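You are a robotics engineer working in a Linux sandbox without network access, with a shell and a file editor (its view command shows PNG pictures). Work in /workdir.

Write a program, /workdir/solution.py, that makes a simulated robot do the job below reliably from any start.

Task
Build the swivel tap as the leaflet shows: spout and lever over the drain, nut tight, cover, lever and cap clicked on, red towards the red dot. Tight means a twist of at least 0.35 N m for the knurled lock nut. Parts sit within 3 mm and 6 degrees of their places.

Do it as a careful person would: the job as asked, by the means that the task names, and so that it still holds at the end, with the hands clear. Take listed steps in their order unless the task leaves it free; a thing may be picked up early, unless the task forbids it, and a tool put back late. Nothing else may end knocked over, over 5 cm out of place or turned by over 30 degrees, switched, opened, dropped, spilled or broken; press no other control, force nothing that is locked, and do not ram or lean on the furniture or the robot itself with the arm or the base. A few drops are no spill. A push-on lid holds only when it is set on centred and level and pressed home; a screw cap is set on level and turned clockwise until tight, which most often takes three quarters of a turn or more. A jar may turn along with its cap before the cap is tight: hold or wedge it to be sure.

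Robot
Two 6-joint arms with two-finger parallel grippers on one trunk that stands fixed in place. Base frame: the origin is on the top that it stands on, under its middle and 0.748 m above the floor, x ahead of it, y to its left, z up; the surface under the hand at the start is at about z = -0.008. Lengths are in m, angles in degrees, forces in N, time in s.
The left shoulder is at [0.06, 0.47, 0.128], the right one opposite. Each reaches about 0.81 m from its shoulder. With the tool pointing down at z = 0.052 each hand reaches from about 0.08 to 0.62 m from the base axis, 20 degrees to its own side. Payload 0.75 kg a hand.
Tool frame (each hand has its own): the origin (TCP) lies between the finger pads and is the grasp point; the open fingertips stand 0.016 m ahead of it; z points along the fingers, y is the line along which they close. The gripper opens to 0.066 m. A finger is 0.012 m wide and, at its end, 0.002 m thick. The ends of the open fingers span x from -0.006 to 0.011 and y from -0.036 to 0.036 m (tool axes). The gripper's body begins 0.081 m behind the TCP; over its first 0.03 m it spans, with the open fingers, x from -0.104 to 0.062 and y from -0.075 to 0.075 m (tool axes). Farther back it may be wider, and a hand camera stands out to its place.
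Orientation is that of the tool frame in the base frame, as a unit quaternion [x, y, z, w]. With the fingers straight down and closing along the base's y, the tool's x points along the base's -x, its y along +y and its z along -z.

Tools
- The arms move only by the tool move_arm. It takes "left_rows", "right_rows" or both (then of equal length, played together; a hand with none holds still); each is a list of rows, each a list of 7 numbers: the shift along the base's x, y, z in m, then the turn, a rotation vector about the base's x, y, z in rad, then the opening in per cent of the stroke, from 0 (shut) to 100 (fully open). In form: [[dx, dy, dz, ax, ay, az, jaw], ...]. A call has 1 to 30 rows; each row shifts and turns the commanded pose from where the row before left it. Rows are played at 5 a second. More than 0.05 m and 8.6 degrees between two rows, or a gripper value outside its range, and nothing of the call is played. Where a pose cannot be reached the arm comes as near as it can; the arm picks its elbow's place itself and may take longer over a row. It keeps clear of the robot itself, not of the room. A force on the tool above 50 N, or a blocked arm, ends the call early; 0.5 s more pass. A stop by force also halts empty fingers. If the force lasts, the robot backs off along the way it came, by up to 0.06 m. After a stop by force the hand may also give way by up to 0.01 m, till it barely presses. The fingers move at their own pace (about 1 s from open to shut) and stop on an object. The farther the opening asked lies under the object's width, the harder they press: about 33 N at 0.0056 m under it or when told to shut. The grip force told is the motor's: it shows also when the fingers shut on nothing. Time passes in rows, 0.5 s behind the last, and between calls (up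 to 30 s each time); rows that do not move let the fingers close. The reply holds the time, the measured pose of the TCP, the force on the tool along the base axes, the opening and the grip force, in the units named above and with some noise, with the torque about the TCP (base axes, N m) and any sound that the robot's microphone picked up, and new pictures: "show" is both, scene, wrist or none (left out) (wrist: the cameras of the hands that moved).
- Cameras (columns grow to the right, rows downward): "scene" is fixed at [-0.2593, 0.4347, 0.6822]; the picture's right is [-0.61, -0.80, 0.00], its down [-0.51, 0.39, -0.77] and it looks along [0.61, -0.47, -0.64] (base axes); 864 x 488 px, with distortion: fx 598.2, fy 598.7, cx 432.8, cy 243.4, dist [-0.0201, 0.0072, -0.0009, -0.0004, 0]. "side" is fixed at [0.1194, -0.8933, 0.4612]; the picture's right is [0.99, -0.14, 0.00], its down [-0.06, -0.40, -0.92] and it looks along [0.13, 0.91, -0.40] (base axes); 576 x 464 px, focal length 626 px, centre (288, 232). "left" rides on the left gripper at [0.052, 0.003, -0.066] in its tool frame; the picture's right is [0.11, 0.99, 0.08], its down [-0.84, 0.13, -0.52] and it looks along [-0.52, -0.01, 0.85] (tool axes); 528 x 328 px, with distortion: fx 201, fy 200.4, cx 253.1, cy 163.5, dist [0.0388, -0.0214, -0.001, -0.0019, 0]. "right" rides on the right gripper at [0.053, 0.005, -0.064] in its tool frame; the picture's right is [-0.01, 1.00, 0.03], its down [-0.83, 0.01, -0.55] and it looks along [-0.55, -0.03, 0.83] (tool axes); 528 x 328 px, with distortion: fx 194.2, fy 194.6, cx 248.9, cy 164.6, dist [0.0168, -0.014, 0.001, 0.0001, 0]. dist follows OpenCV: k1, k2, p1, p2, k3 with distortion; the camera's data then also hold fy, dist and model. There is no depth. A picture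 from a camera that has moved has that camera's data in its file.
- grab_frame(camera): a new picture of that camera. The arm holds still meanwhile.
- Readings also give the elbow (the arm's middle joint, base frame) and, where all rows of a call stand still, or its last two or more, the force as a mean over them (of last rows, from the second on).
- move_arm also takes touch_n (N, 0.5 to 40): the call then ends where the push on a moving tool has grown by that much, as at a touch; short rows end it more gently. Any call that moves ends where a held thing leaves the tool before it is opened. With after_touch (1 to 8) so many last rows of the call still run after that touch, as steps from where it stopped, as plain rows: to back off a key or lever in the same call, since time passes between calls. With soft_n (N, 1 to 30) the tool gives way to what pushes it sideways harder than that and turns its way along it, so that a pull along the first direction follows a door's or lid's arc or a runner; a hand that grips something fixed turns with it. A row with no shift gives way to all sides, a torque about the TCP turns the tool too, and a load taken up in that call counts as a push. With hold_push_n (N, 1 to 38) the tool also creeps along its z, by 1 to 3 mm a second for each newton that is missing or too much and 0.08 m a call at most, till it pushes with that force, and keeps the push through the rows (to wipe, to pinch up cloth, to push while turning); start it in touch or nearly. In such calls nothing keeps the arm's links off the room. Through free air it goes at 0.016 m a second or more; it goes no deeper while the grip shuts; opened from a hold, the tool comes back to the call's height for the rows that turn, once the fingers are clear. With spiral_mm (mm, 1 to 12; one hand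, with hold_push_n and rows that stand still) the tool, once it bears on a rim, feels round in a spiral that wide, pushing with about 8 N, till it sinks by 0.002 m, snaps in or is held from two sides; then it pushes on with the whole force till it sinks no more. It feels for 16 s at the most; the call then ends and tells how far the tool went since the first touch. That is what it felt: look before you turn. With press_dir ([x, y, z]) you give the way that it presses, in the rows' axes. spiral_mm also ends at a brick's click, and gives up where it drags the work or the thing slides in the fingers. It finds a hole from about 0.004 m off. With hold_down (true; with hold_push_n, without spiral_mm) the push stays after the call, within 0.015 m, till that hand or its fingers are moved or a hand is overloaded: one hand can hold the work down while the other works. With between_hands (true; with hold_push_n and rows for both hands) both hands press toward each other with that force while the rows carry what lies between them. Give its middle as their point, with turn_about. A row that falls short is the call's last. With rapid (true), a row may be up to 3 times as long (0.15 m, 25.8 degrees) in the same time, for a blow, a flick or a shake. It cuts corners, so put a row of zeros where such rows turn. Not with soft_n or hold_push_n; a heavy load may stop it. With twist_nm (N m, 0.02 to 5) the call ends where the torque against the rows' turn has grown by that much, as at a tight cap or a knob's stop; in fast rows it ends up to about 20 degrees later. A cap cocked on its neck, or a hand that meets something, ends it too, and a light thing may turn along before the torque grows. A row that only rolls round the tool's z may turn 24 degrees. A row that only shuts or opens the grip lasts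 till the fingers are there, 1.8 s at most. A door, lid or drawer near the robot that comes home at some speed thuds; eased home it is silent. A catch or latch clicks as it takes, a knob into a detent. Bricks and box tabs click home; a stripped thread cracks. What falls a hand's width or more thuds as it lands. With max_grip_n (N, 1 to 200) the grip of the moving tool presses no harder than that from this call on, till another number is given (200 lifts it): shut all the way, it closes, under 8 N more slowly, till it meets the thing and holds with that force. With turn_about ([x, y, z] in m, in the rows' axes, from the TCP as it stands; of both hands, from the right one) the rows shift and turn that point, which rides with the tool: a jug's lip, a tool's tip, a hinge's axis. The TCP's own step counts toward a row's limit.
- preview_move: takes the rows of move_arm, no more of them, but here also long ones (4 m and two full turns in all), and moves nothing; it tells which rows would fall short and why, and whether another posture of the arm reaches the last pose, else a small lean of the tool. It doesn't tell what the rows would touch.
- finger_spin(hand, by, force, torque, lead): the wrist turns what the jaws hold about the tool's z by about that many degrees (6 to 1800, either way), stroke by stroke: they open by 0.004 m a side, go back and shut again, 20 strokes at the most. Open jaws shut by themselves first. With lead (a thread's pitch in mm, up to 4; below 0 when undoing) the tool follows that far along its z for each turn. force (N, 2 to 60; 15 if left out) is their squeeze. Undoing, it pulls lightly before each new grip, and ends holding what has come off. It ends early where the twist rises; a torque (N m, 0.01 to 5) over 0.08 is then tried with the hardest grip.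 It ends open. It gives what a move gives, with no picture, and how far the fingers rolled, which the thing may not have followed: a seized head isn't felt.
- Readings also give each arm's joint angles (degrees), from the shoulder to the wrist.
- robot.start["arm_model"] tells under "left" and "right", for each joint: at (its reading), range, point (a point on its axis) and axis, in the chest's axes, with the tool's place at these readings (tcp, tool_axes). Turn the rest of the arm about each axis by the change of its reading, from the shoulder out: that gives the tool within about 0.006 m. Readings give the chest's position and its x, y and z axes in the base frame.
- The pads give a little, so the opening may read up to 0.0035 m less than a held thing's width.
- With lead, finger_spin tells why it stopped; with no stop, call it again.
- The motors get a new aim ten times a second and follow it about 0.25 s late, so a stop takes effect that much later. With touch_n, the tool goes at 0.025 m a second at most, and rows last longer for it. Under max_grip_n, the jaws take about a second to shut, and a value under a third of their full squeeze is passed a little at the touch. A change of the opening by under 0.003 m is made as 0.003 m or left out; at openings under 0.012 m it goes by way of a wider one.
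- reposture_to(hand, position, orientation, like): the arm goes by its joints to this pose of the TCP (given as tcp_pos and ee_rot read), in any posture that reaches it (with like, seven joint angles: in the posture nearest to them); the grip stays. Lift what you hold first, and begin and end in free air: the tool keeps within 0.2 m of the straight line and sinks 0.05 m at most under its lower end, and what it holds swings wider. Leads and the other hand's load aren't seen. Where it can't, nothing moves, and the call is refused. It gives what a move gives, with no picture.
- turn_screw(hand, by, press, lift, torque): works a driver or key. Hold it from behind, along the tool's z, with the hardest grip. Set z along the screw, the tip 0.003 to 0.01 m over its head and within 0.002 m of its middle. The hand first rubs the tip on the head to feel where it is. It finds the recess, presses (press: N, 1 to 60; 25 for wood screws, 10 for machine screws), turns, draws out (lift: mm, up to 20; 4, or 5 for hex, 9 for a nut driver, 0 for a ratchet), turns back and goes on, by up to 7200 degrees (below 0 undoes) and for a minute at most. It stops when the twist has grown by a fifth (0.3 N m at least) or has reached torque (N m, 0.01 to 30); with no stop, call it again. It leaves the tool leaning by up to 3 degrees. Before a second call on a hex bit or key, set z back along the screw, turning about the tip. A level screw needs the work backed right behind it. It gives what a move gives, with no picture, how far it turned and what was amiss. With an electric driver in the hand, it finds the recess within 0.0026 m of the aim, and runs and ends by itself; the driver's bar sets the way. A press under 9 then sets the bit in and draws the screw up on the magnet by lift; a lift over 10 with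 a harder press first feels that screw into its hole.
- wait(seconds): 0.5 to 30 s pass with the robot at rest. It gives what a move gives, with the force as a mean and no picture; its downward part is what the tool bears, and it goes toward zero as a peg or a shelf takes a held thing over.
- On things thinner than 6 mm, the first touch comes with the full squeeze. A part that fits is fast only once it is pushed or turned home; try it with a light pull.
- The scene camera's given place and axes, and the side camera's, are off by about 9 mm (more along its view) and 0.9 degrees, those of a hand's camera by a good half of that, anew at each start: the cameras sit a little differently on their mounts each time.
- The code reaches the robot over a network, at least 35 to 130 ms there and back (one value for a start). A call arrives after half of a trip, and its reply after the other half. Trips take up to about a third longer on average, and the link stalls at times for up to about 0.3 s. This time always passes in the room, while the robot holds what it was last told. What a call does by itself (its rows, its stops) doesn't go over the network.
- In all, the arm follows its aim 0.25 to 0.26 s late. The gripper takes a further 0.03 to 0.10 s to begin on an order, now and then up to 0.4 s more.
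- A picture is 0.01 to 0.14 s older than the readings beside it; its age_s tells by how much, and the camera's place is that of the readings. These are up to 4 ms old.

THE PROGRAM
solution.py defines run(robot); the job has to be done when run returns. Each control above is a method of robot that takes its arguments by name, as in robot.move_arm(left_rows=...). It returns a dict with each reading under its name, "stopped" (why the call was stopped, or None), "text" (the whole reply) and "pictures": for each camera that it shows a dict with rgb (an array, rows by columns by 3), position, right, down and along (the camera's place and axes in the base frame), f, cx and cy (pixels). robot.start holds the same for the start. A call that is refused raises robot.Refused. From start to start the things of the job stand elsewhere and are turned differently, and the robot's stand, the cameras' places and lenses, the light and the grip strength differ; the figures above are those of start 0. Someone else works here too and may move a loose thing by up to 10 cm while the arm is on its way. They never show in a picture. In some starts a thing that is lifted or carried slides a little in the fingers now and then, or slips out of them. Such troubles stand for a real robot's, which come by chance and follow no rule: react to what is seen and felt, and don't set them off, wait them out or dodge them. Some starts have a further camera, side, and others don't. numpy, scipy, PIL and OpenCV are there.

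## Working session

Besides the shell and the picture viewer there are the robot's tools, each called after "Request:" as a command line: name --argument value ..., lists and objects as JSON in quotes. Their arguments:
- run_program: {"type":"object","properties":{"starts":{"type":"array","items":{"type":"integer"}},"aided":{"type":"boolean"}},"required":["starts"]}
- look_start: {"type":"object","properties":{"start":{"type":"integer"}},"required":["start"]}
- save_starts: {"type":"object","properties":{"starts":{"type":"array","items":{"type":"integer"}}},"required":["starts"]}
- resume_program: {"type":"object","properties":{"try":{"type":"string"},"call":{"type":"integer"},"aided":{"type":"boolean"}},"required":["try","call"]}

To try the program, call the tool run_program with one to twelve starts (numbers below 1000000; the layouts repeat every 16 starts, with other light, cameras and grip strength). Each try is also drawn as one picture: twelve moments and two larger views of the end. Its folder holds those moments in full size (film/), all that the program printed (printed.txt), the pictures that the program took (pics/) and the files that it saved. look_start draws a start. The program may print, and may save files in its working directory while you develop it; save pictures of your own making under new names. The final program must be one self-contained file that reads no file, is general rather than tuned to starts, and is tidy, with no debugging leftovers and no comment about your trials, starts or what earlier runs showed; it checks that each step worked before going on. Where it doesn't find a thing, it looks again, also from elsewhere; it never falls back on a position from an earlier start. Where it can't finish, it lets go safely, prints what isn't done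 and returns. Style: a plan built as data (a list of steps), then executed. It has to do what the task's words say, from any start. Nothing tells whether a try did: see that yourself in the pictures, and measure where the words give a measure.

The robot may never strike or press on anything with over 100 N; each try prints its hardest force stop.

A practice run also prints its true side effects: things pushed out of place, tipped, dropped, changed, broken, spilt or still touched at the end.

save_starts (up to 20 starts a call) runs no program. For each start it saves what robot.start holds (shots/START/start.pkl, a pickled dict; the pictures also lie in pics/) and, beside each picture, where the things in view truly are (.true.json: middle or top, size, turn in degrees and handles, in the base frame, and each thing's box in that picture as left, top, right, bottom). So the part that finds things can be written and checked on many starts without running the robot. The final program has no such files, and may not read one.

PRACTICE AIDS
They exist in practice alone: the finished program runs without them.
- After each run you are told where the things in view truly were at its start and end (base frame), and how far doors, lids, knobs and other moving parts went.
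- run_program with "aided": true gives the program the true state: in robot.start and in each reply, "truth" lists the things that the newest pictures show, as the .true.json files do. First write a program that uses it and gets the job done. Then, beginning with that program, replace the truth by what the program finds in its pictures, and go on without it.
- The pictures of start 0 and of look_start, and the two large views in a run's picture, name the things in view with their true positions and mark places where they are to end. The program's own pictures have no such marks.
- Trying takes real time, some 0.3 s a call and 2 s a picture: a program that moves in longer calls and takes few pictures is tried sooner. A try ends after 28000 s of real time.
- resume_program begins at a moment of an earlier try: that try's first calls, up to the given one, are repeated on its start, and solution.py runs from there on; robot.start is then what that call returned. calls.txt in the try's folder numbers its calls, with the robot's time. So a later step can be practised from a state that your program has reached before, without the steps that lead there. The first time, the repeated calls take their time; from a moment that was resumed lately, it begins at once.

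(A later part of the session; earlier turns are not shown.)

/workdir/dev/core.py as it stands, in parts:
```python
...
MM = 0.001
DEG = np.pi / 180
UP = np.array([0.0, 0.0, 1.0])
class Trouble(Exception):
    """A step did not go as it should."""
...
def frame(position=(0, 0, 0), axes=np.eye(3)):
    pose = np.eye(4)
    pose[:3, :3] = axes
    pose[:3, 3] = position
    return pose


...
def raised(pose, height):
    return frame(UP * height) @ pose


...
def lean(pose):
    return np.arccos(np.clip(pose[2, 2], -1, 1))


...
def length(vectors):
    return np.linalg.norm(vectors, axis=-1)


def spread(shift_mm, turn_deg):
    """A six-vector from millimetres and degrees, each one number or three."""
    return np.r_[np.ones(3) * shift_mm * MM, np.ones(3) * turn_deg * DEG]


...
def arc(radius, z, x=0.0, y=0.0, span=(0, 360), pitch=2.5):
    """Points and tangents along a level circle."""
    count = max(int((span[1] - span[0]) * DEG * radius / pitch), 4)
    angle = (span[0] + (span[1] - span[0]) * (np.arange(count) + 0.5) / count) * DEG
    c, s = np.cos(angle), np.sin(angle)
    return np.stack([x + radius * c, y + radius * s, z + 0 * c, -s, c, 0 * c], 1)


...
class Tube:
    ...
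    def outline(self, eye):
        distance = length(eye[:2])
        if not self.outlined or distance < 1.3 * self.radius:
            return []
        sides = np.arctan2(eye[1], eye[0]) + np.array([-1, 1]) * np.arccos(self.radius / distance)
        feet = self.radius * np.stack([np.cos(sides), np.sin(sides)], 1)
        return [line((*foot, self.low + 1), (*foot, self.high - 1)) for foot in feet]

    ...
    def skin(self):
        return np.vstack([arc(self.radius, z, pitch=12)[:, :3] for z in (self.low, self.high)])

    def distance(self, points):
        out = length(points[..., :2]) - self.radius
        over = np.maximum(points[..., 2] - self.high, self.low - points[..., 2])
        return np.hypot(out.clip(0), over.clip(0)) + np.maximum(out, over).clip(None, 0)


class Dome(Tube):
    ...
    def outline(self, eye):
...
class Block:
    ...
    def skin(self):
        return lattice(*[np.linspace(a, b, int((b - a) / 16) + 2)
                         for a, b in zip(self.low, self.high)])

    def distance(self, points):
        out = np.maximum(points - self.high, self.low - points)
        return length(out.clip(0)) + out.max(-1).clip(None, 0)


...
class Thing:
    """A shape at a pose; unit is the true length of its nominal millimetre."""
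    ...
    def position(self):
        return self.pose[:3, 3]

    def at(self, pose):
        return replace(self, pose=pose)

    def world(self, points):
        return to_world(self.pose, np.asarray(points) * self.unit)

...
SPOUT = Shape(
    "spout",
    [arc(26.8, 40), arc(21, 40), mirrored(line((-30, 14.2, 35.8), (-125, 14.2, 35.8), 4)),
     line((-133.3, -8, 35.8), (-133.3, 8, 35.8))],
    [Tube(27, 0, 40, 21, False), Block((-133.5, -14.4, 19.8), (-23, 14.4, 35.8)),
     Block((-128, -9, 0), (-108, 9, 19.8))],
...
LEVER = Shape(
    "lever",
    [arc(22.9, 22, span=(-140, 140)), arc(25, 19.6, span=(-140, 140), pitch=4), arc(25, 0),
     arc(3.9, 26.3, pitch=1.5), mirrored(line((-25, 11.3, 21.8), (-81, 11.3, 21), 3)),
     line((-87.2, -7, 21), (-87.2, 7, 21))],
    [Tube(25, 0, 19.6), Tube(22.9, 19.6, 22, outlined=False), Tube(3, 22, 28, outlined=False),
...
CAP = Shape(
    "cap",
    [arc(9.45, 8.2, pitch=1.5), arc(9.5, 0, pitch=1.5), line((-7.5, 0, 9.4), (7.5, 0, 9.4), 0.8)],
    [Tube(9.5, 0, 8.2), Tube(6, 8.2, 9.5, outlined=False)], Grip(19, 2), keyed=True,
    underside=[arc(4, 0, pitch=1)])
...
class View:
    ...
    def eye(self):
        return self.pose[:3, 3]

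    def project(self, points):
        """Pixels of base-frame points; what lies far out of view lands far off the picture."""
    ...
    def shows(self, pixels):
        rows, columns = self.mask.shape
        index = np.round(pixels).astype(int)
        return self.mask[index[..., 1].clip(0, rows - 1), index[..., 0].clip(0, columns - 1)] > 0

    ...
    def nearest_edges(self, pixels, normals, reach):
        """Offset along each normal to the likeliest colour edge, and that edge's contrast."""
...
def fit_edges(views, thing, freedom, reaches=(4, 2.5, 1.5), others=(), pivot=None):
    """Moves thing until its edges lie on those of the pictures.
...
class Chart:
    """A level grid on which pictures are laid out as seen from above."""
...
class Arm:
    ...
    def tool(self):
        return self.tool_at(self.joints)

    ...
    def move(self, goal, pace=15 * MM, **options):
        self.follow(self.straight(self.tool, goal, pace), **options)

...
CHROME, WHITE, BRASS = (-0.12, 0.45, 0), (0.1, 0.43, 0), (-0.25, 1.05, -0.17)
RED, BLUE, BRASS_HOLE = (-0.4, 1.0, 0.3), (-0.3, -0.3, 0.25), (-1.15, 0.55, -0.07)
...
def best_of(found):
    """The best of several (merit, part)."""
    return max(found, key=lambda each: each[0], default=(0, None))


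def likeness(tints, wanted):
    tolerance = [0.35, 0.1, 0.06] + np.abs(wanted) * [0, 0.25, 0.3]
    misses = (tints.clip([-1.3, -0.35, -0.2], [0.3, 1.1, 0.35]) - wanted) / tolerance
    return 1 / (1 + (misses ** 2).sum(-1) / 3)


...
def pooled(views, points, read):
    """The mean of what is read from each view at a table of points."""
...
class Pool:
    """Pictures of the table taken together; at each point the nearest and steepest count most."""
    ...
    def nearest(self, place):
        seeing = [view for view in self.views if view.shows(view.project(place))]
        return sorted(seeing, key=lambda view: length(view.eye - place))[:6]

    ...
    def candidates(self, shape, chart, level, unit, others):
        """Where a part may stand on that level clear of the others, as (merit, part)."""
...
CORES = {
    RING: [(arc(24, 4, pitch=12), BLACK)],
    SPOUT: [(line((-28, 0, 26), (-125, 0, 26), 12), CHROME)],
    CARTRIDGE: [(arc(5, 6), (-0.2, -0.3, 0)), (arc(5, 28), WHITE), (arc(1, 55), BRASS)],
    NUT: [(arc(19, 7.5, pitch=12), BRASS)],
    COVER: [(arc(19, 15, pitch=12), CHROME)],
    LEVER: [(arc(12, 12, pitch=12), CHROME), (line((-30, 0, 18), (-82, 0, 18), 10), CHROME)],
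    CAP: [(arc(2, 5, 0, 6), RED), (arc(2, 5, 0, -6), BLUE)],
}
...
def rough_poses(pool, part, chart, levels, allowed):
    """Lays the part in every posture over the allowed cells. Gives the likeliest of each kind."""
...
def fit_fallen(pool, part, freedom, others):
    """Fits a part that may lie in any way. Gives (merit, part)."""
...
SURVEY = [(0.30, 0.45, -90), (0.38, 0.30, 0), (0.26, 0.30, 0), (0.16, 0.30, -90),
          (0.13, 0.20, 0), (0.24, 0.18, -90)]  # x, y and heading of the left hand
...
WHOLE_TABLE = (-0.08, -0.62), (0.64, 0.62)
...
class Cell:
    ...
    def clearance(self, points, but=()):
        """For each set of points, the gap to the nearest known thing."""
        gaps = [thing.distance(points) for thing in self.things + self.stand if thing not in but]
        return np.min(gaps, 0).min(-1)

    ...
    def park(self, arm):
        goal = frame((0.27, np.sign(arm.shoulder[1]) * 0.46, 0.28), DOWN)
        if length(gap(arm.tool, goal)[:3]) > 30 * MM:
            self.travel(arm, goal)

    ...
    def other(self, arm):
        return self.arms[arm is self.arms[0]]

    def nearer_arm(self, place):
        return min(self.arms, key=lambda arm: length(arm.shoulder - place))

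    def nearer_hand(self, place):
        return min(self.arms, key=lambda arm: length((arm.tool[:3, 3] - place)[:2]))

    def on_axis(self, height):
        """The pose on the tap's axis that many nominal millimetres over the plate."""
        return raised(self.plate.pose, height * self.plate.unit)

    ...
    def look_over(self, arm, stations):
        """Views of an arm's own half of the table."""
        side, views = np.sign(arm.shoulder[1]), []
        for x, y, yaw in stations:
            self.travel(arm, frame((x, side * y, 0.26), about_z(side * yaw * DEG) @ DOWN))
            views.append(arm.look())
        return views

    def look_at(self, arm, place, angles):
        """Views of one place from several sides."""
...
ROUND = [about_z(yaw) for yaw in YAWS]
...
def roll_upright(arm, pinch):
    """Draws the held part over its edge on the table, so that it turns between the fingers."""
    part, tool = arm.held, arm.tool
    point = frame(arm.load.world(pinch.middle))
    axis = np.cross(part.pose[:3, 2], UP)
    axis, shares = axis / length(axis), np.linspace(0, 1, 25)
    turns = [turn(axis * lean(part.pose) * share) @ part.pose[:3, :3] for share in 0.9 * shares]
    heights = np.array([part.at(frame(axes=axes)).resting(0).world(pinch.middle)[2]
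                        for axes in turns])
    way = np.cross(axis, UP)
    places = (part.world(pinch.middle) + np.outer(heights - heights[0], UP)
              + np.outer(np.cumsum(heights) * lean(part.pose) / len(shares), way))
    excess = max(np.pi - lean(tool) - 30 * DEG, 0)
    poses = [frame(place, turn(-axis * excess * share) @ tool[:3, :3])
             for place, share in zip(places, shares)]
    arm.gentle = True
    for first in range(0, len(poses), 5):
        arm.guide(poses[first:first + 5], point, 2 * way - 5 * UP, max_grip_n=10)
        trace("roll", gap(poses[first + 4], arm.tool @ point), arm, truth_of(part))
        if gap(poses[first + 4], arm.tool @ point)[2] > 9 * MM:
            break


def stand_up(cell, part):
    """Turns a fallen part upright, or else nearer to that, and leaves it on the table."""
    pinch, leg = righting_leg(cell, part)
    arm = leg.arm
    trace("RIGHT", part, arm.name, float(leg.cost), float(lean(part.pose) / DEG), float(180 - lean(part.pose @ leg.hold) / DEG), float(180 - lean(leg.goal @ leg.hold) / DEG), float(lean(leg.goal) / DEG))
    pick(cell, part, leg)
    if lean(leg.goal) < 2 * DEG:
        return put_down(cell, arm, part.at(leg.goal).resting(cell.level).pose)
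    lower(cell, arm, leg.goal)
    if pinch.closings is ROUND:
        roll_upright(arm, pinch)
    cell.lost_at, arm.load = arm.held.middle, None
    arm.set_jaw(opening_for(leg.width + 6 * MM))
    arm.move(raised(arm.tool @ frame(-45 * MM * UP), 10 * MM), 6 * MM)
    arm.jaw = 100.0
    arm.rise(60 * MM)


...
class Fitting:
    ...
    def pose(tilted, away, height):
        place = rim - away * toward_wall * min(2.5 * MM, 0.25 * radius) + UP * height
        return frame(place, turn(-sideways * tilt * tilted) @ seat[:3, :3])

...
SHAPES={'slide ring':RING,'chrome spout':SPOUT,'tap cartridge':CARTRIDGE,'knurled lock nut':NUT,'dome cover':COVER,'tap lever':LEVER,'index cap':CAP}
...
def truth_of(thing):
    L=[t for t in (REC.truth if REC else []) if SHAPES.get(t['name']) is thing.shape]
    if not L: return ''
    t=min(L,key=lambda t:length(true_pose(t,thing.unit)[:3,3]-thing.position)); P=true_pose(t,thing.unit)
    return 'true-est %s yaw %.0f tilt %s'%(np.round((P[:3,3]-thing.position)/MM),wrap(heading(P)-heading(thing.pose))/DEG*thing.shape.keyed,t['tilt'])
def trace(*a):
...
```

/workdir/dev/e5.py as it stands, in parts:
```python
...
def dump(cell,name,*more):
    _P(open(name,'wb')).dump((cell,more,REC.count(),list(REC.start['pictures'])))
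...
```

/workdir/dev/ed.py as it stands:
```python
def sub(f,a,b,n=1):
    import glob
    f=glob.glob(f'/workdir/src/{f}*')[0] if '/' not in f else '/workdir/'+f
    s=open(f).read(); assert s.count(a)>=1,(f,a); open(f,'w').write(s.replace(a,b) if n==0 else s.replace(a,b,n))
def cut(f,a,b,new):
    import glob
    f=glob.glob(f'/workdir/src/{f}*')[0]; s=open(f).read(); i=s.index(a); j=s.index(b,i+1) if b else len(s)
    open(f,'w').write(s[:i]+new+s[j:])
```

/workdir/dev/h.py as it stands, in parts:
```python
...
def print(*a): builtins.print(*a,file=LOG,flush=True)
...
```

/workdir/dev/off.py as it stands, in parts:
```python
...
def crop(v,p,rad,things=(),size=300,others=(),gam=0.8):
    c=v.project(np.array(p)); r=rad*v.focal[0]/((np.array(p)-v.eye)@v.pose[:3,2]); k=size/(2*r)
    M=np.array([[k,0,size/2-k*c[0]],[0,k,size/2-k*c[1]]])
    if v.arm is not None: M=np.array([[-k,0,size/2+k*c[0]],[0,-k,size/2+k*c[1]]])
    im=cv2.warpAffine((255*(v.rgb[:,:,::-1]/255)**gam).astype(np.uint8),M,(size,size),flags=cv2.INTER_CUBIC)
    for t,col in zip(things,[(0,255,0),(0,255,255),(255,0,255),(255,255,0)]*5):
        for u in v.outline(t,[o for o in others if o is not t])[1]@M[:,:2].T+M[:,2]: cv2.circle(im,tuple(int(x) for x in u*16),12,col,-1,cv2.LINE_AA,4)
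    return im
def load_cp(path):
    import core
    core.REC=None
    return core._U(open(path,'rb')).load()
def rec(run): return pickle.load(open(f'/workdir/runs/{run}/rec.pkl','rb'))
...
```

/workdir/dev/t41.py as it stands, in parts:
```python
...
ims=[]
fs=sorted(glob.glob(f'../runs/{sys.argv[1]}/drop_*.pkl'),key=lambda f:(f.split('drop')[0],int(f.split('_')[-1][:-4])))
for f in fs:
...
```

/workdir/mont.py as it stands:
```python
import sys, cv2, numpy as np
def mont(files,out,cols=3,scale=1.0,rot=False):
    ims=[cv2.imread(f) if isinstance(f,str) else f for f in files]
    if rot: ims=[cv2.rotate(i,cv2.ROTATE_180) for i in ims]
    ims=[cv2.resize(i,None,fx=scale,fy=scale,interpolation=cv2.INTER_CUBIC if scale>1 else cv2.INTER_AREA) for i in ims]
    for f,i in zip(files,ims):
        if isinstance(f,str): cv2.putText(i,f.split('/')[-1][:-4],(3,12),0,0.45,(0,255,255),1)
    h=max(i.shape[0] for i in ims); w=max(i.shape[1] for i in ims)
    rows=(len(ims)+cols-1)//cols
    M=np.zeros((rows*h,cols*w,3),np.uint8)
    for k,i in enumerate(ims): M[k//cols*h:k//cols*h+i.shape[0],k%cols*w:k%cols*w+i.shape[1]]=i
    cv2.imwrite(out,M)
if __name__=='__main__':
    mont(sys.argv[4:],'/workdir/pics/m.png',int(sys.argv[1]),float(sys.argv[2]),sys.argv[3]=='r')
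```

View /workdir/pics/m.png

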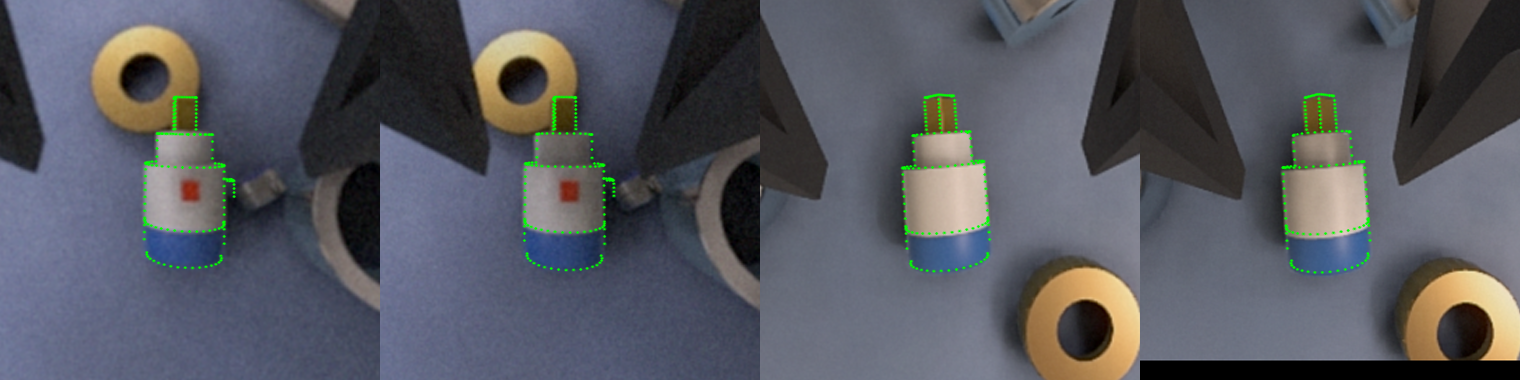

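```bash
cd /workdir/dev; cat > ../src/65_search.py <<'E'
# ---------------------------------------------------------------- parts gone astray

SEARCH_VIEWS = [(-100, 0, 0, 0.27), (0, 0, 0, 0.27), (100, 0, 0, 0.27)]
CLOSE_VIEWS = [(90, 0, -25), (30, 25, 0), (0, 0, 0), (-90, 0, 25)]
SECOND_SURVEY = [(0.36, 0.42, -45), (0.42, 0.20, -60), (0.34, 0.08, -130), (0.20, 0.05, -40),
                 (0.22, 0.33, -150)]
STANDING = spread((3, 3, 1), (0.05, 0.05, 4))  # the freedom of a fit to an upright part
TUMBLED = spread(3, 6)


def around(place, reach):
    return place[:2] - reach, place[:2] + reach


def unexplained(cell, views):
    """The views pooled, with the edges of known things masked out."""
    for view, thing in itertools.product(views, cell.things):
        for pixel in view.outline(thing)[1]:
            cv2.circle(view.mask, np.round(pixel).astype(int).tolist(), 2, 0, -1)
    return Pool(views)


def sweeps(cell):
    """Views and their area: first of where a part was lost, then of the whole table."""
    if cell.lost_at is not None:
        place, cell.lost_at = cell.lost_at * [1, 1, 0], None
        arm = cell.nearer_hand(place)
        cell.park(cell.other(arm))
        yield cell.look_at(arm, place, SEARCH_VIEWS), around(place, 0.22)
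    for stations in (SURVEY, SECOND_SURVEY):
        views = []
        for arm in cell.arms:
            cell.park(cell.other(arm))
            views += cell.look_over(arm, stations)
        yield views, WHOLE_TABLE


def sightings(cell, shape, views, area, seeds=()):
    """Fits of a part in any posture on the table, the plate or the tap, as (merit, part).

    The best comes first. Parts mostly land on their feet, so upright ones are favoured.
    """
    if not views:
        return []
    pool, chart = unexplained(cell, views), Chart(*area, 2 * MM)
    part, levels = Thing(shape, frame(), cell.plate.unit), [cell.level, cell.plate.position[2]]
    points = chart.points(levels[1] + 4 * MM)
    allowed = (cell.table.distance(points) > -20 * MM) & (cell.clearance(points[..., None, :]) > 0)
    seeds = [*seeds, *rough_poses(pool, part, chart, levels, allowed)]
    if length(chart.places - cell.plate.position[:2]).min() < 30 * MM:
        seeds += [part.at(cell.on_axis(height)) for height in range(36, 156, 6)
                  if cell.on_axis(height)[2, 3] < cell.top + 5 * MM]
    found = []
    for seed in seeds:
        merit, laid = fit_fallen(pool, seed, TUMBLED, cell.things)
        core = laid.world(np.vstack([core[:, :3] for core, _ in CORES[shape]]))
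        if all(other.distance(core).min() > 0 for other in cell.loose):
            buried = (cell.table.distance(core) < 0).mean()
            found.append((merit * (1 + 0.1 * (lean(laid.pose) < 15 * DEG) - 0.25 * buried), laid))
    for level in levels:
        merit, laid = best_of(pool.candidates(shape, chart, level, part.unit,
                                              cell.things + cell.stand))
        if laid and (level == cell.level) == (cell.plate.distance(laid.position) > 0):
            found.append((1.2 * max(merit, fit_fallen(pool, laid, STANDING, cell.things)[0]), laid))
    return sorted(found, key=lambda each: -each[0])


def locate(cell, shape):
    """A loose part of that shape. What has gone astray is sought nearby, then everywhere."""
    for part in cell.loose:
        if part.shape is shape:
            return part
    tried, close_fits = [], []
    for enough, (views, area) in zip((0.36, 0.3, 0.26), sweeps(cell)):
        for merit, guess in sightings(cell, shape, views, area)[:8]:
            if merit < 0.24 or any(length(guess.middle - place) < 40 * MM for place in tried):
                continue
            tried.append(guess.middle)
            trace("guess", float(merit), guess.middle, float(lean(guess.pose) / DEG))
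            arm, size = cell.nearer_arm(guess.middle), length(guess.skin() - guess.middle).max()
            cell.park(cell.other(arm))
            close = cell.look_at(arm, guess.middle, [(*way, 0.15 + size / 2) for way in CLOSE_VIEWS])
            trace("dump", cell, shape, "close", guess.middle, close)
            close_fits += sightings(cell, shape, close, around(guess.middle, 0.05 + size), [guess])
            merit, part = best_of(close_fits)
            trace("close", float(merit), part and part.position, part and float(lean(part.pose) / DEG), part and truth_of(part))
            if merit > 0.45:
                break
        merit, part = best_of(close_fits)
        if merit > enough:
            cell.loose.insert(0, part)
            return part
    raise Trouble(f"the {shape.name} is not to be seen on the table")


E
python3 - <<'E'
from ed import *
sub('58',"CAP: [(arc(2, 5, 0, 6), RED), (arc(2, 5, 0, -6), BLUE)],","CAP: [(arc(6.5, 3, pitch=5), CHROME)],")
sub('77',"2 * way - 5 * UP","3 * way - 8 * UP")
sub('77',"    arm.move(raised(arm.tool @ frame(-45 * MM * UP), 10 * MM), 6 * MM)\n","    away = -arm.tool[:3, 2] * [1, 1, pinch.closings is ROUND]\n    arm.move(frame(50 * MM * away) @ arm.tool, 6 * MM)\n")
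E
cd ..; ./build.sh dev/dbg.py dev/h.py dev/x3.py; cd dev
cat > t46.py <<'E'
# close dumps against truth
from off import *
from core import *
ims=[]; last=None
fs=sorted(glob.glob(f'../runs/{sys.argv[1]}/drop_*.pkl'),key=lambda f:(f.split('drop')[0],int(f.split('_')[-1][:-4])))
for f in fs:
    cell,(shape,mode,place,views,t),n,_=load_cp(f); t0=time.time()
    if len(sys.argv)>3 and not any(k in shape.name for k in sys.argv[3:]): continue
    run_=f.split('/')[2]
    if run_!=last: TR=[r.get('truth') or [] for _,_,r in rec(run_)]; last=run_
    T=[t for i in range(n,n-30,-1) for t in TR[i] if SHAPES.get(t['name']) is shape]
    F=sightings(cell,shape,views,around(place,0.05+length(shape.skin()-shape.skin().mean(0)).max()*MM))
    if not F: continue
    b=F[0][1]; c=b.middle
    fl=[(round(m,2),round(lean(p.pose)/DEG)) for m,p in F if length(p.middle-c)<.02 and p.pose[:3,2]@b.pose[:3,2]<.7]
    k=f.split("start")[1].replace("/drop","")[:-4]
    print(k,shape.name,'%.2f lean %.0f low %.0f'%(F[0][0],lean(b.pose)/DEG,(b.skin()[:,2].min()-cell.level)/MM),'flip',*fl[:1],('TRUE d%.0f t%s'%(length(T[0]['centre']-c)/MM,T[0]['tilt']) if T else ''),'%.0fs'%(time.time()-t0),flush=True)
    v=max(views,key=lambda v:v.shows(v.project(b.skin())).sum())
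    im=crop(v,c,0.09 if shape in(SPOUT,LEVER) else 0.03 if shape is CAP else 0.05,[b],size=190); cv2.putText(im,f'{k} {lean(b.pose)/DEG:.0f} {F[0][0]:.2f}',(2,12),0,.4,(0,255,255)); ims.append(im)
mont(ims,f'../pics/{sys.argv[2]}.png',8)
E
export OMP_NUM_THREADS=1; (python3 t46.py '043_start[25]' m > /tmp/a.txt 2>&1 &  python3 t46.py '043_start[19]*' m2 > /tmp/b.txt 2>&1; wait); cat /tmp/a.txt /tmp/b.txt | sed 's/np.float64//g'
```

```text
2_93 cap 0.57 lean 0 low 0 flip ((0.19), 96) TRUE d4 t0 4s
2_121 lever 0.30 lean 0 low 0 flip ((0.15), 172) TRUE d376 t90 9s
2_154 lever 0.24 lean 0 low 0 flip TRUE d550 t90 17s
2_162 lever 0.24 lean 89 low -5 flip TRUE d385 t90 13s
2_170 lever 0.26 lean 98 low -0 flip TRUE d246 t90 13s
2_176 lever 0.24 lean 0 low 0 flip TRUE d434 t90 9s
2_205 lever 0.26 lean 103 low 14 flip ((0.2), 82) TRUE d397 t90 10s
2_209 lever 0.30 lean 0 low -0 flip TRUE d379 t90 9s
2_216 lever 0.21 lean 14 low 3 flip ((0.12), 178) TRUE d512 t90 12s
2_252 cover 0.52 lean 179 low 1 flip ((0.33), 0) TRUE d96 t72 5s
2_291 cover 0.47 lean 91 low 0 flip ((0.34), 93) TRUE d6 t90 5s
2_328 cover 0.69 lean 0 low 0 flip ((0.33), 173) TRUE d4 t0 5s
2_355 lock nut 0.49 lean 2 low 2 flip ((0.47), 179) TRUE d75 t85 2s
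2_392 lock nut 0.56 lean 0 low 0 flip ((0.48), 179) TRUE d3 t180 2s
2_432 lock nut 0.59 lean 0 low 0 flip ((0.49), 179) TRUE d45 t72 2s
2_469 lock nut 0.99 lean 0 low 0 flip ((0.44), 176) TRUE d4 t0 2s
2_497 cartridge 0.77 lean 89 low 0 flip ((0.21), 3) TRUE d5 t90 5s
2_542 spout 0.68 lean 0 low 0 flip ((0.48), 180) TRUE d9 t0 25s
5_96 cap 0.55 lean 177 low -1 flip ((0.47), 4) TRUE d97 t96 3s
5_103 cap 0.42 lean 30 low 2 flip ((0.36), 160) TRUE d277 t96 3s
5_136 cap 0.49 lean 14 low -0 flip ((0.37), 167)  4s
5_146 cap 0.41 lean 53 low 9 flip  4s
5_203 lever 0.55 lean 174 low -3 flip ((0.52), 0)  15s
5_240 lever 0.73 lean 0 low 0 flip ((0.48), 170)  15s
5_269 cover 0.52 lean 177 low 4 flip ((0.45), 0)  5s
5_304 cover 0.79 lean 0 low 0 flip ((0.36), 176)  4s
5_330 lock nut 1.04 lean 0 low 0 flip ((0.49), 174)  2s
5_368 cartridge 0.65 lean 90 low 1 flip ((0.28), 169)  5s
5_403 cartridge 0.51 lean 92 low 5 flip ((0.24), 15)  6s
5_441 cartridge 0.60 lean 0 low -0 flip ((0.31), 176)  5s
5_468 spout 0.56 lean 90 low 5 flip ((0.36), 90)  21s
5_505 spout 0.34 lean 90 low 3 flip ((0.33), 5)  27s
5_537 spout 0.28 lean 4 low -8 flip  26s
5_542 spout 0.20 lean 3 low -10 flip ((0.2), 175)  12s
12_98 cap 0.41 lean 14 low 1 flip ((0.37), 177) TRUE d152 t90 4s
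12_131 cap 0.41 lean 36 low 10 flip ((0.35), 21) TRUE d210 t90 4s
12_140 cap 0.38 lean 5 low -5 flip ((0.38), 49) TRUE d11 t90 3s
12_200 lever 0.41 lean 170 low -8 flip ((0.37), 14) TRUE d16 t176 19s
12_246 cover 0.45 lean 179 low 0 flip ((0.36), 10) TRUE d7 t180 5s
12_281 cover 0.33 lean 94 low -5 flip TRUE d133 t90 5s
12_288 cover 0.32 lean 22 low 5 flip ((0.3), 56) TRUE d9 t90 5s
12_295 cover 0.43 lean 97 low 8 flip TRUE d172 t90 5s
12_349 lock nut 0.91 lean 0 low 0 flip ((0.45), 176) TRUE d4 t0 2s
12_375 cartridge 0.60 lean 83 low -0 flip ((0.28), 18) TRUE d10 t85 5s
12_418 spout 0.55 lean 4 low 10 flip ((0.47), 177) TRUE d12 t3 25s
12_451 spout 0.42 lean 90 low 0 flip ((0.31), 8) TRUE d17 t90 27s
12_484 spout 0.44 lean 89 low -1 flip ((0.32), 0) TRUE d16 t90 27s
12_515 spout 0.47 lean 90 low 1 flip ((0.33), 7) TRUE d16 t90 28s
9_117 cap 0.49 lean 148 low -2 flip ((0.47), 162) TRUE d424 t90 4s
9_125 cap 0.46 lean 162 low 6 flip ((0.32), 20) TRUE d313 t90 3s
9_186 lever 0.33 lean 93 low 2 flip ((0.25), 3) TRUE d15 t90 16s
9_219 lever 0.36 lean 0 low 10 flip TRUE d449 t90 15s
9_262 cover 0.68 lean 0 low -0 flip ((0.38), 159) TRUE d4 t0 5s
```

View /workdir/pics/m2.png

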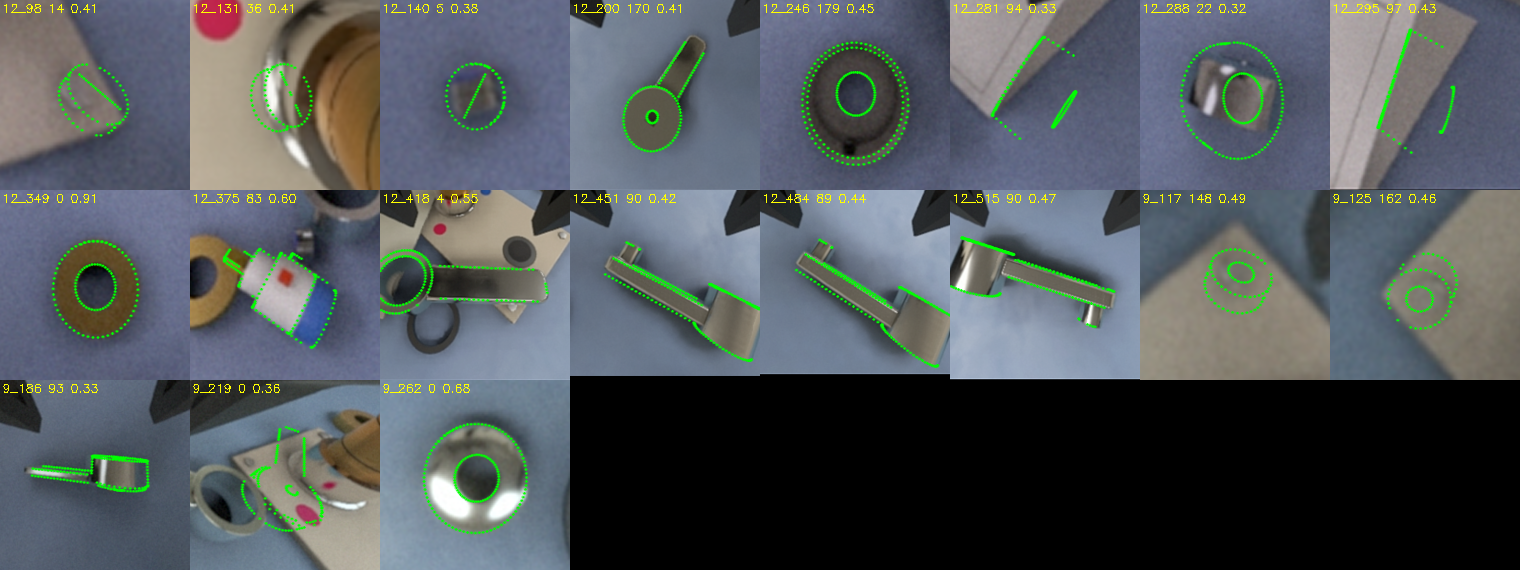

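View /workdir/pics/m.png

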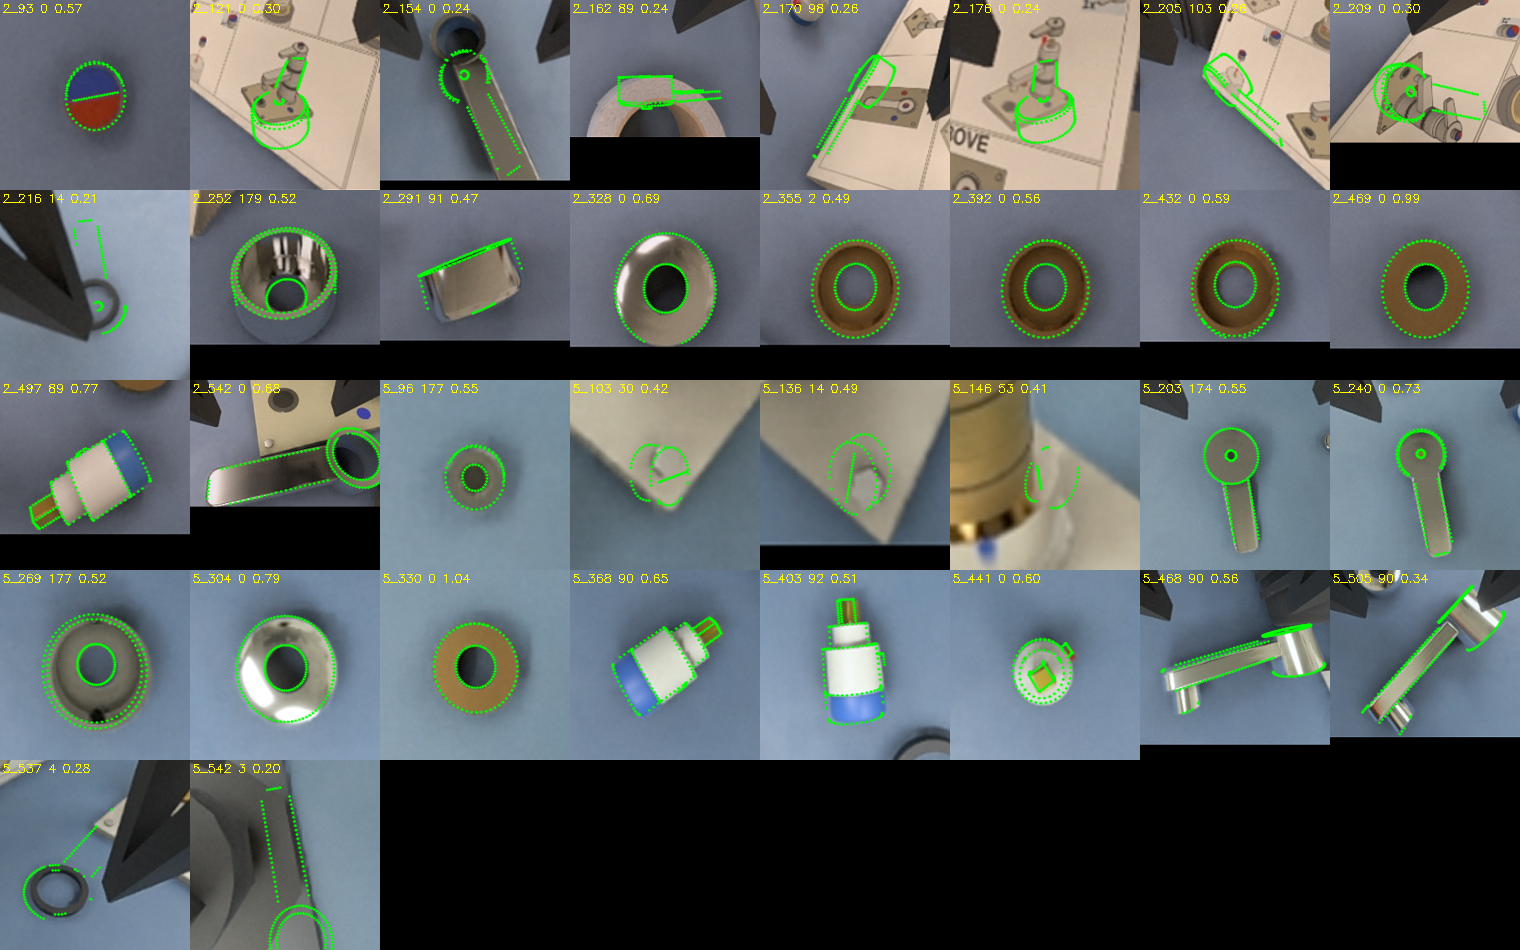

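```bash
cd /workdir/dev; cat > t47.py <<'E'
from off import *
log=rec(sys.argv[1]); last=None
for i,(n,k,r) in enumerate(log):
    for t in r.get('truth') or []:
        if t['name']=='leaflet':
            c=np.round(t['centre'],3)
            if last is None or np.abs(c-last).max()>0.002: print('prev',globals().get('j'),'now',i,c,t['tilt'],t['size'],t['yaw'])
            last=c; j=i
E
python3 t47.py 043_start12; grep -n "start12\|^\[1[0-9][0-9]\]" ../runs/043_start12/log.txt | grep -v "guess\|close " | head -20
```

```text
prev None now 0 [ 0.583 -0.048  0.124] 0 [0.416, 0.191, 0.263] -102.0
prev 295 now 296 [ 0.625 -0.032  0.124] 0 [0.416, 0.191, 0.263] -94.0
prev 315 now 316 [ 0.627 -0.029  0.124] 0 [0.416, 0.191, 0.263] -95.0
prev 316 now 317 [ 0.59  -0.027  0.124] 0 [0.416, 0.191, 0.263] -104.0
prev 317 now 334 [ 0.507 -0.031  0.031] 113 [0.416, 0.191, 0.263] -74.0
prev 399 now 400 [ 0.511 -0.03   0.041] 109 [0.416, 0.191, 0.263] -73.0
prev 400 now 401 [ 0.504 -0.028  0.02 ] 117 [0.416, 0.191, 0.263] -73.0
19:[124] upright? 0 None
29:[165] upright? 0 None
33:[176] measure lever [1.4 0.0 0.4 | 0.0 -0.0 0.4] 0.47/170 lean 0.0 true-est [-5.  2.  1.] yaw 0 tilt 0
34:[178] measure lever [-1.6 -0.8 2.7 | -0.0 -0.0 -0.5] 0.72/169 lean 0.0 true-est [-4.  3. -1.] yaw 1 tilt 0
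35:[181] closed [-0.5 1.2 0.2 | 0.2 -0.1 -0.1] l w45.8 g33 F[ 3. -3. -0.]
37:[194] upright? 0.188 [ 0.4656  0.3787 -0.0098]
```

```bash
cd /workdir/dev; cat > t48.py <<'E'
# cache candidates' features
from off import *
from core import *
import core
out={}
fs=sorted(glob.glob(f'../runs/{sys.argv[1]}/drop_*.pkl'),key=lambda f:(f.split('drop')[0],int(f.split('_')[-1][:-4])))
for f in fs:
    cell,(shape,mode,place,views,t),n,_=load_cp(f)
    F=sightings(cell,shape,views,around(place,0.05+length(shape.skin()-shape.skin().mean(0)).max()*MM)); pool=Pool(views); o=[]
    for m,p in F:
        V=[]
        for view in pool.nearest(p.middle):
            own=fit_edges([view],p,spread(0.3,0),(2.5,1.5),cell.things).thing
            _,px,nm=view.outline(own,cell.things)
            if len(px):
                rp=np.random.default_rng(0).uniform([10,10],[500,300],(400,2)); noise=np.percentile(view.nearest_edges(rp,np.tile([.6,.8],(400,1)),1.5)[1],60)
                V.append((nm@view.pose[:2,:2].T,*view.nearest_edges(px,nm,1.5),noise))
        if not V: continue
        tint=np.mean([likeness(pooled(pool.nearest(p.middle),p.world(c[None,:,:3]),pool.tints_at),w).mean() for c,w in CORES[shape]])
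        c=p.world(np.vstack([c[:,:3] for c,_ in CORES[shape]]))
        o.append(dict(m=m,lean=lean(p.pose)/DEG,mid=p.middle,ax=p.pose[:3,2],V=V,tint=tint,low=(p.skin()[:,2].min()-cell.level)/MM,bur=(cell.table.distance(c)<10*MM).mean(),pl=(cell.plate.distance(c*[1,1,0]+cell.plate.position*UP)<3*MM).mean()))
    out[f.split("start")[1].replace("/drop","")[:-4]]=(shape.name,o)
pickle.dump(out,open(f'/tmp/{sys.argv[2]}.pkl','wb'))
E
export OMP_NUM_THREADS=1; (python3 t48.py '043_start[25]' fa > /tmp/a.txt 2>&1 &  python3 t48.py '043_start[19]*' fb > /tmp/b.txt 2>&1; wait); cat /tmp/a.txt /tmp/b.txt
cat > t49.py <<'E'
import pickle,numpy as np
D={**pickle.load(open('/tmp/fa.pkl','rb')),**pickle.load(open('/tmp/fb.pkl','rb'))}
TRUE={'2_93':0,'2_252':180,'2_291':90,'2_328':0,'2_355':180,'2_392':180,'2_432':180,'2_469':0,'2_497':90,'2_542':0,'5_96':180,'5_203':180,'5_240':0,'5_269':180,'5_304':0,'5_330':0,'5_368':90,'5_403':90,'5_441':0,'5_468':90,'5_505':90,'12_200':180,'12_246':180,'12_349':0,'12_375':90,'12_418':0,'12_451':90,'12_484':90,'12_515':90,'9_186':90,'9_262':0}
def merit(c,tol,th,soft,te,cl,fl):
    S,M=10*np.eye(2),np.zeros((2,2))
    for w,o,k,n in c['V']:
        t=max(4,th*n); S+=w.T@w; M+=w.T*((np.abs(o)<tol)*(np.clip(k/t-1,0,soft)/soft if soft else k>t))@w
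    lo=min(abs(c['low']),abs(c['low']-10) if c['pl']>0 else 99)
    return np.sqrt(max(np.linalg.det(M),0)/np.linalg.det(S))*c['tint']**te*(1-cl*max(c['bur'],c['pl']))/(1+(lo*fl)**2)
for par in [(.7,0,0,.5,0,0),(.7,2,0,.5,0,0),(.7,3,0,.5,0,0),(.7,2,1,.5,0,0),(1,2,1,.5,0,0),(1,2,1,1,0,0),(1,2,1,.5,.3,0),(1,2,1,.5,.3,1/20),(.7,2,1,.5,.3,1/20),(1,2,3,.5,.3,1/20)]:
    P=[];N=[];Fl=[]
    for k,(n,o) in D.items():
        if k in('12_140','12_288'): continue
        m=np.array([merit(c,*par) for c in o]); L=np.array([c['lean'] for c in o])
        if k in TRUE: ok=np.abs(L-TRUE[k])<20; P.append((round(m[ok].max(),2),k)); Fl.append((round(m[ok].max()/m[~ok].max(),2),k))
        else: N.append((round(m.max(),2),k))
    f=lambda X:' '.join(f'{a}:{b}' for a,b in X)
    print(par,'\n  P',f(sorted(P)[:5]),'\n  N',f(sorted(N)[-5:]),'\n  F',f(sorted(Fl)[:6]))
E
python3 t49.py
```

```text
(0.7, 0, 0, 0.5, 0, 0) 
  P 0.26:2_93 0.33:9_186 0.34:5_505 0.41:12_200 0.42:12_451 
  N 0.42:5_103 0.45:5_136 0.45:9_125 0.49:9_117 0.51:12_295 
  F 1.05:2_355 1.06:12_418 1.06:2_432 1.06:2_93 1.1:2_392 1.11:5_505
(0.7, 2, 0, 0.5, 0, 0) 
  P 0.26:2_93 0.29:9_186 0.34:5_505 0.39:12_246 0.41:12_200 
  N 0.39:5_146 0.4:9_125 0.41:12_131 0.41:5_103 0.45:5_136 
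  F 1.05:2_355 1.06:12_418 1.06:2_432 1.06:2_93 1.1:2_392 1.11:5_505
(0.7, 3, 0, 0.5, 0, 0) 
  P 0.26:2_93 0.27:9_186 0.31:12_246 0.32:5_505 0.4:12_451 
  N 0.37:5_103 0.38:12_295 0.38:5_136 0.4:12_131 0.4:9_125 
  F 1.02:2_355 1.02:2_392 1.03:2_432 1.07:12_418 1.12:2_93 1.16:5_505
(0.7, 2, 1, 0.5, 0, 0) 
  P 0.26:2_93 0.27:9_186 0.31:12_246 0.32:5_505 0.39:12_451 
  N 0.38:12_295 0.38:5_103 0.38:5_136 0.39:9_125 0.4:12_131 
  F 1.02:2_355 1.03:2_392 1.03:2_432 1.08:12_418 1.14:2_93 1.2:5_505
(1, 2, 1, 0.5, 0, 0) 
  P 0.28:2_93 0.31:9_186 0.36:12_246 0.37:5_505 0.44:12_451 
  N 0.42:5_146 0.45:12_131 0.46:5_103 0.46:9_125 0.5:5_136 
  F 0.96:2_392 0.96:2_432 1.03:2_355 1.05:2_93 1.08:5_505 1.11:5_240
(1, 2, 1, 1, 0, 0) 
  P 0.11:2_93 0.21:12_246 0.24:9_186 0.26:5_505 0.3:12_200 
  N 0.38:5_103 0.39:12_131 0.4:5_146 0.42:9_125 0.45:5_136 
  F 0.82:2_93 0.89:2_392 0.9:5_505 0.91:2_432 0.94:2_355 1.13:5_240
(1, 2, 1, 0.5, 0.3, 0) 
  P 0.28:2_93 0.31:9_186 0.36:12_246 0.37:5_505 0.44:12_451 
  N 0.29:5_146 0.31:12_131 0.32:5_103 0.32:9_125 0.35:5_136 
  F 0.96:2_392 0.96:2_432 1.03:2_355 1.05:2_93 1.08:5_505 1.11:5_240
(1, 2, 1, 0.5, 0.3, 0.05) 
  P 0.28:2_93 0.3:9_186 0.36:12_246 0.36:5_505 0.43:12_200 
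  N 0.29:5_146 0.31:12_131 0.32:5_103 0.32:9_125 0.33:5_136 
  F 1.01:2_355 1.07:2_93 1.08:2_432 1.09:5_505 1.13:2_392 1.16:12_200
(0.7, 2, 1, 0.5, 0.3, 0.05) 
  P 0.26:2_93 0.27:9_186 0.31:12_246 0.31:5_505 0.36:12_200 
  N 0.26:5_103 0.27:5_136 0.27:9_125 0.28:12_131 0.28:12_295 
  F 1.0:2_355 1.11:2_432 1.12:12_200 1.13:12_418 1.16:2_93 1.19:5_505
(1, 2, 3, 0.5, 0.3, 0.05) 
  P 0.19:12_246 0.26:2_93 0.26:9_186 0.33:5_505 0.37:12_484 
  N 0.27:12_295 0.28:5_103 0.29:12_131 0.29:9_125 0.3:5_136 
  F 0.96:2_355 1.02:2_432 1.07:2_392 1.11:2_93 1.12:5_505 1.17:12_200
```

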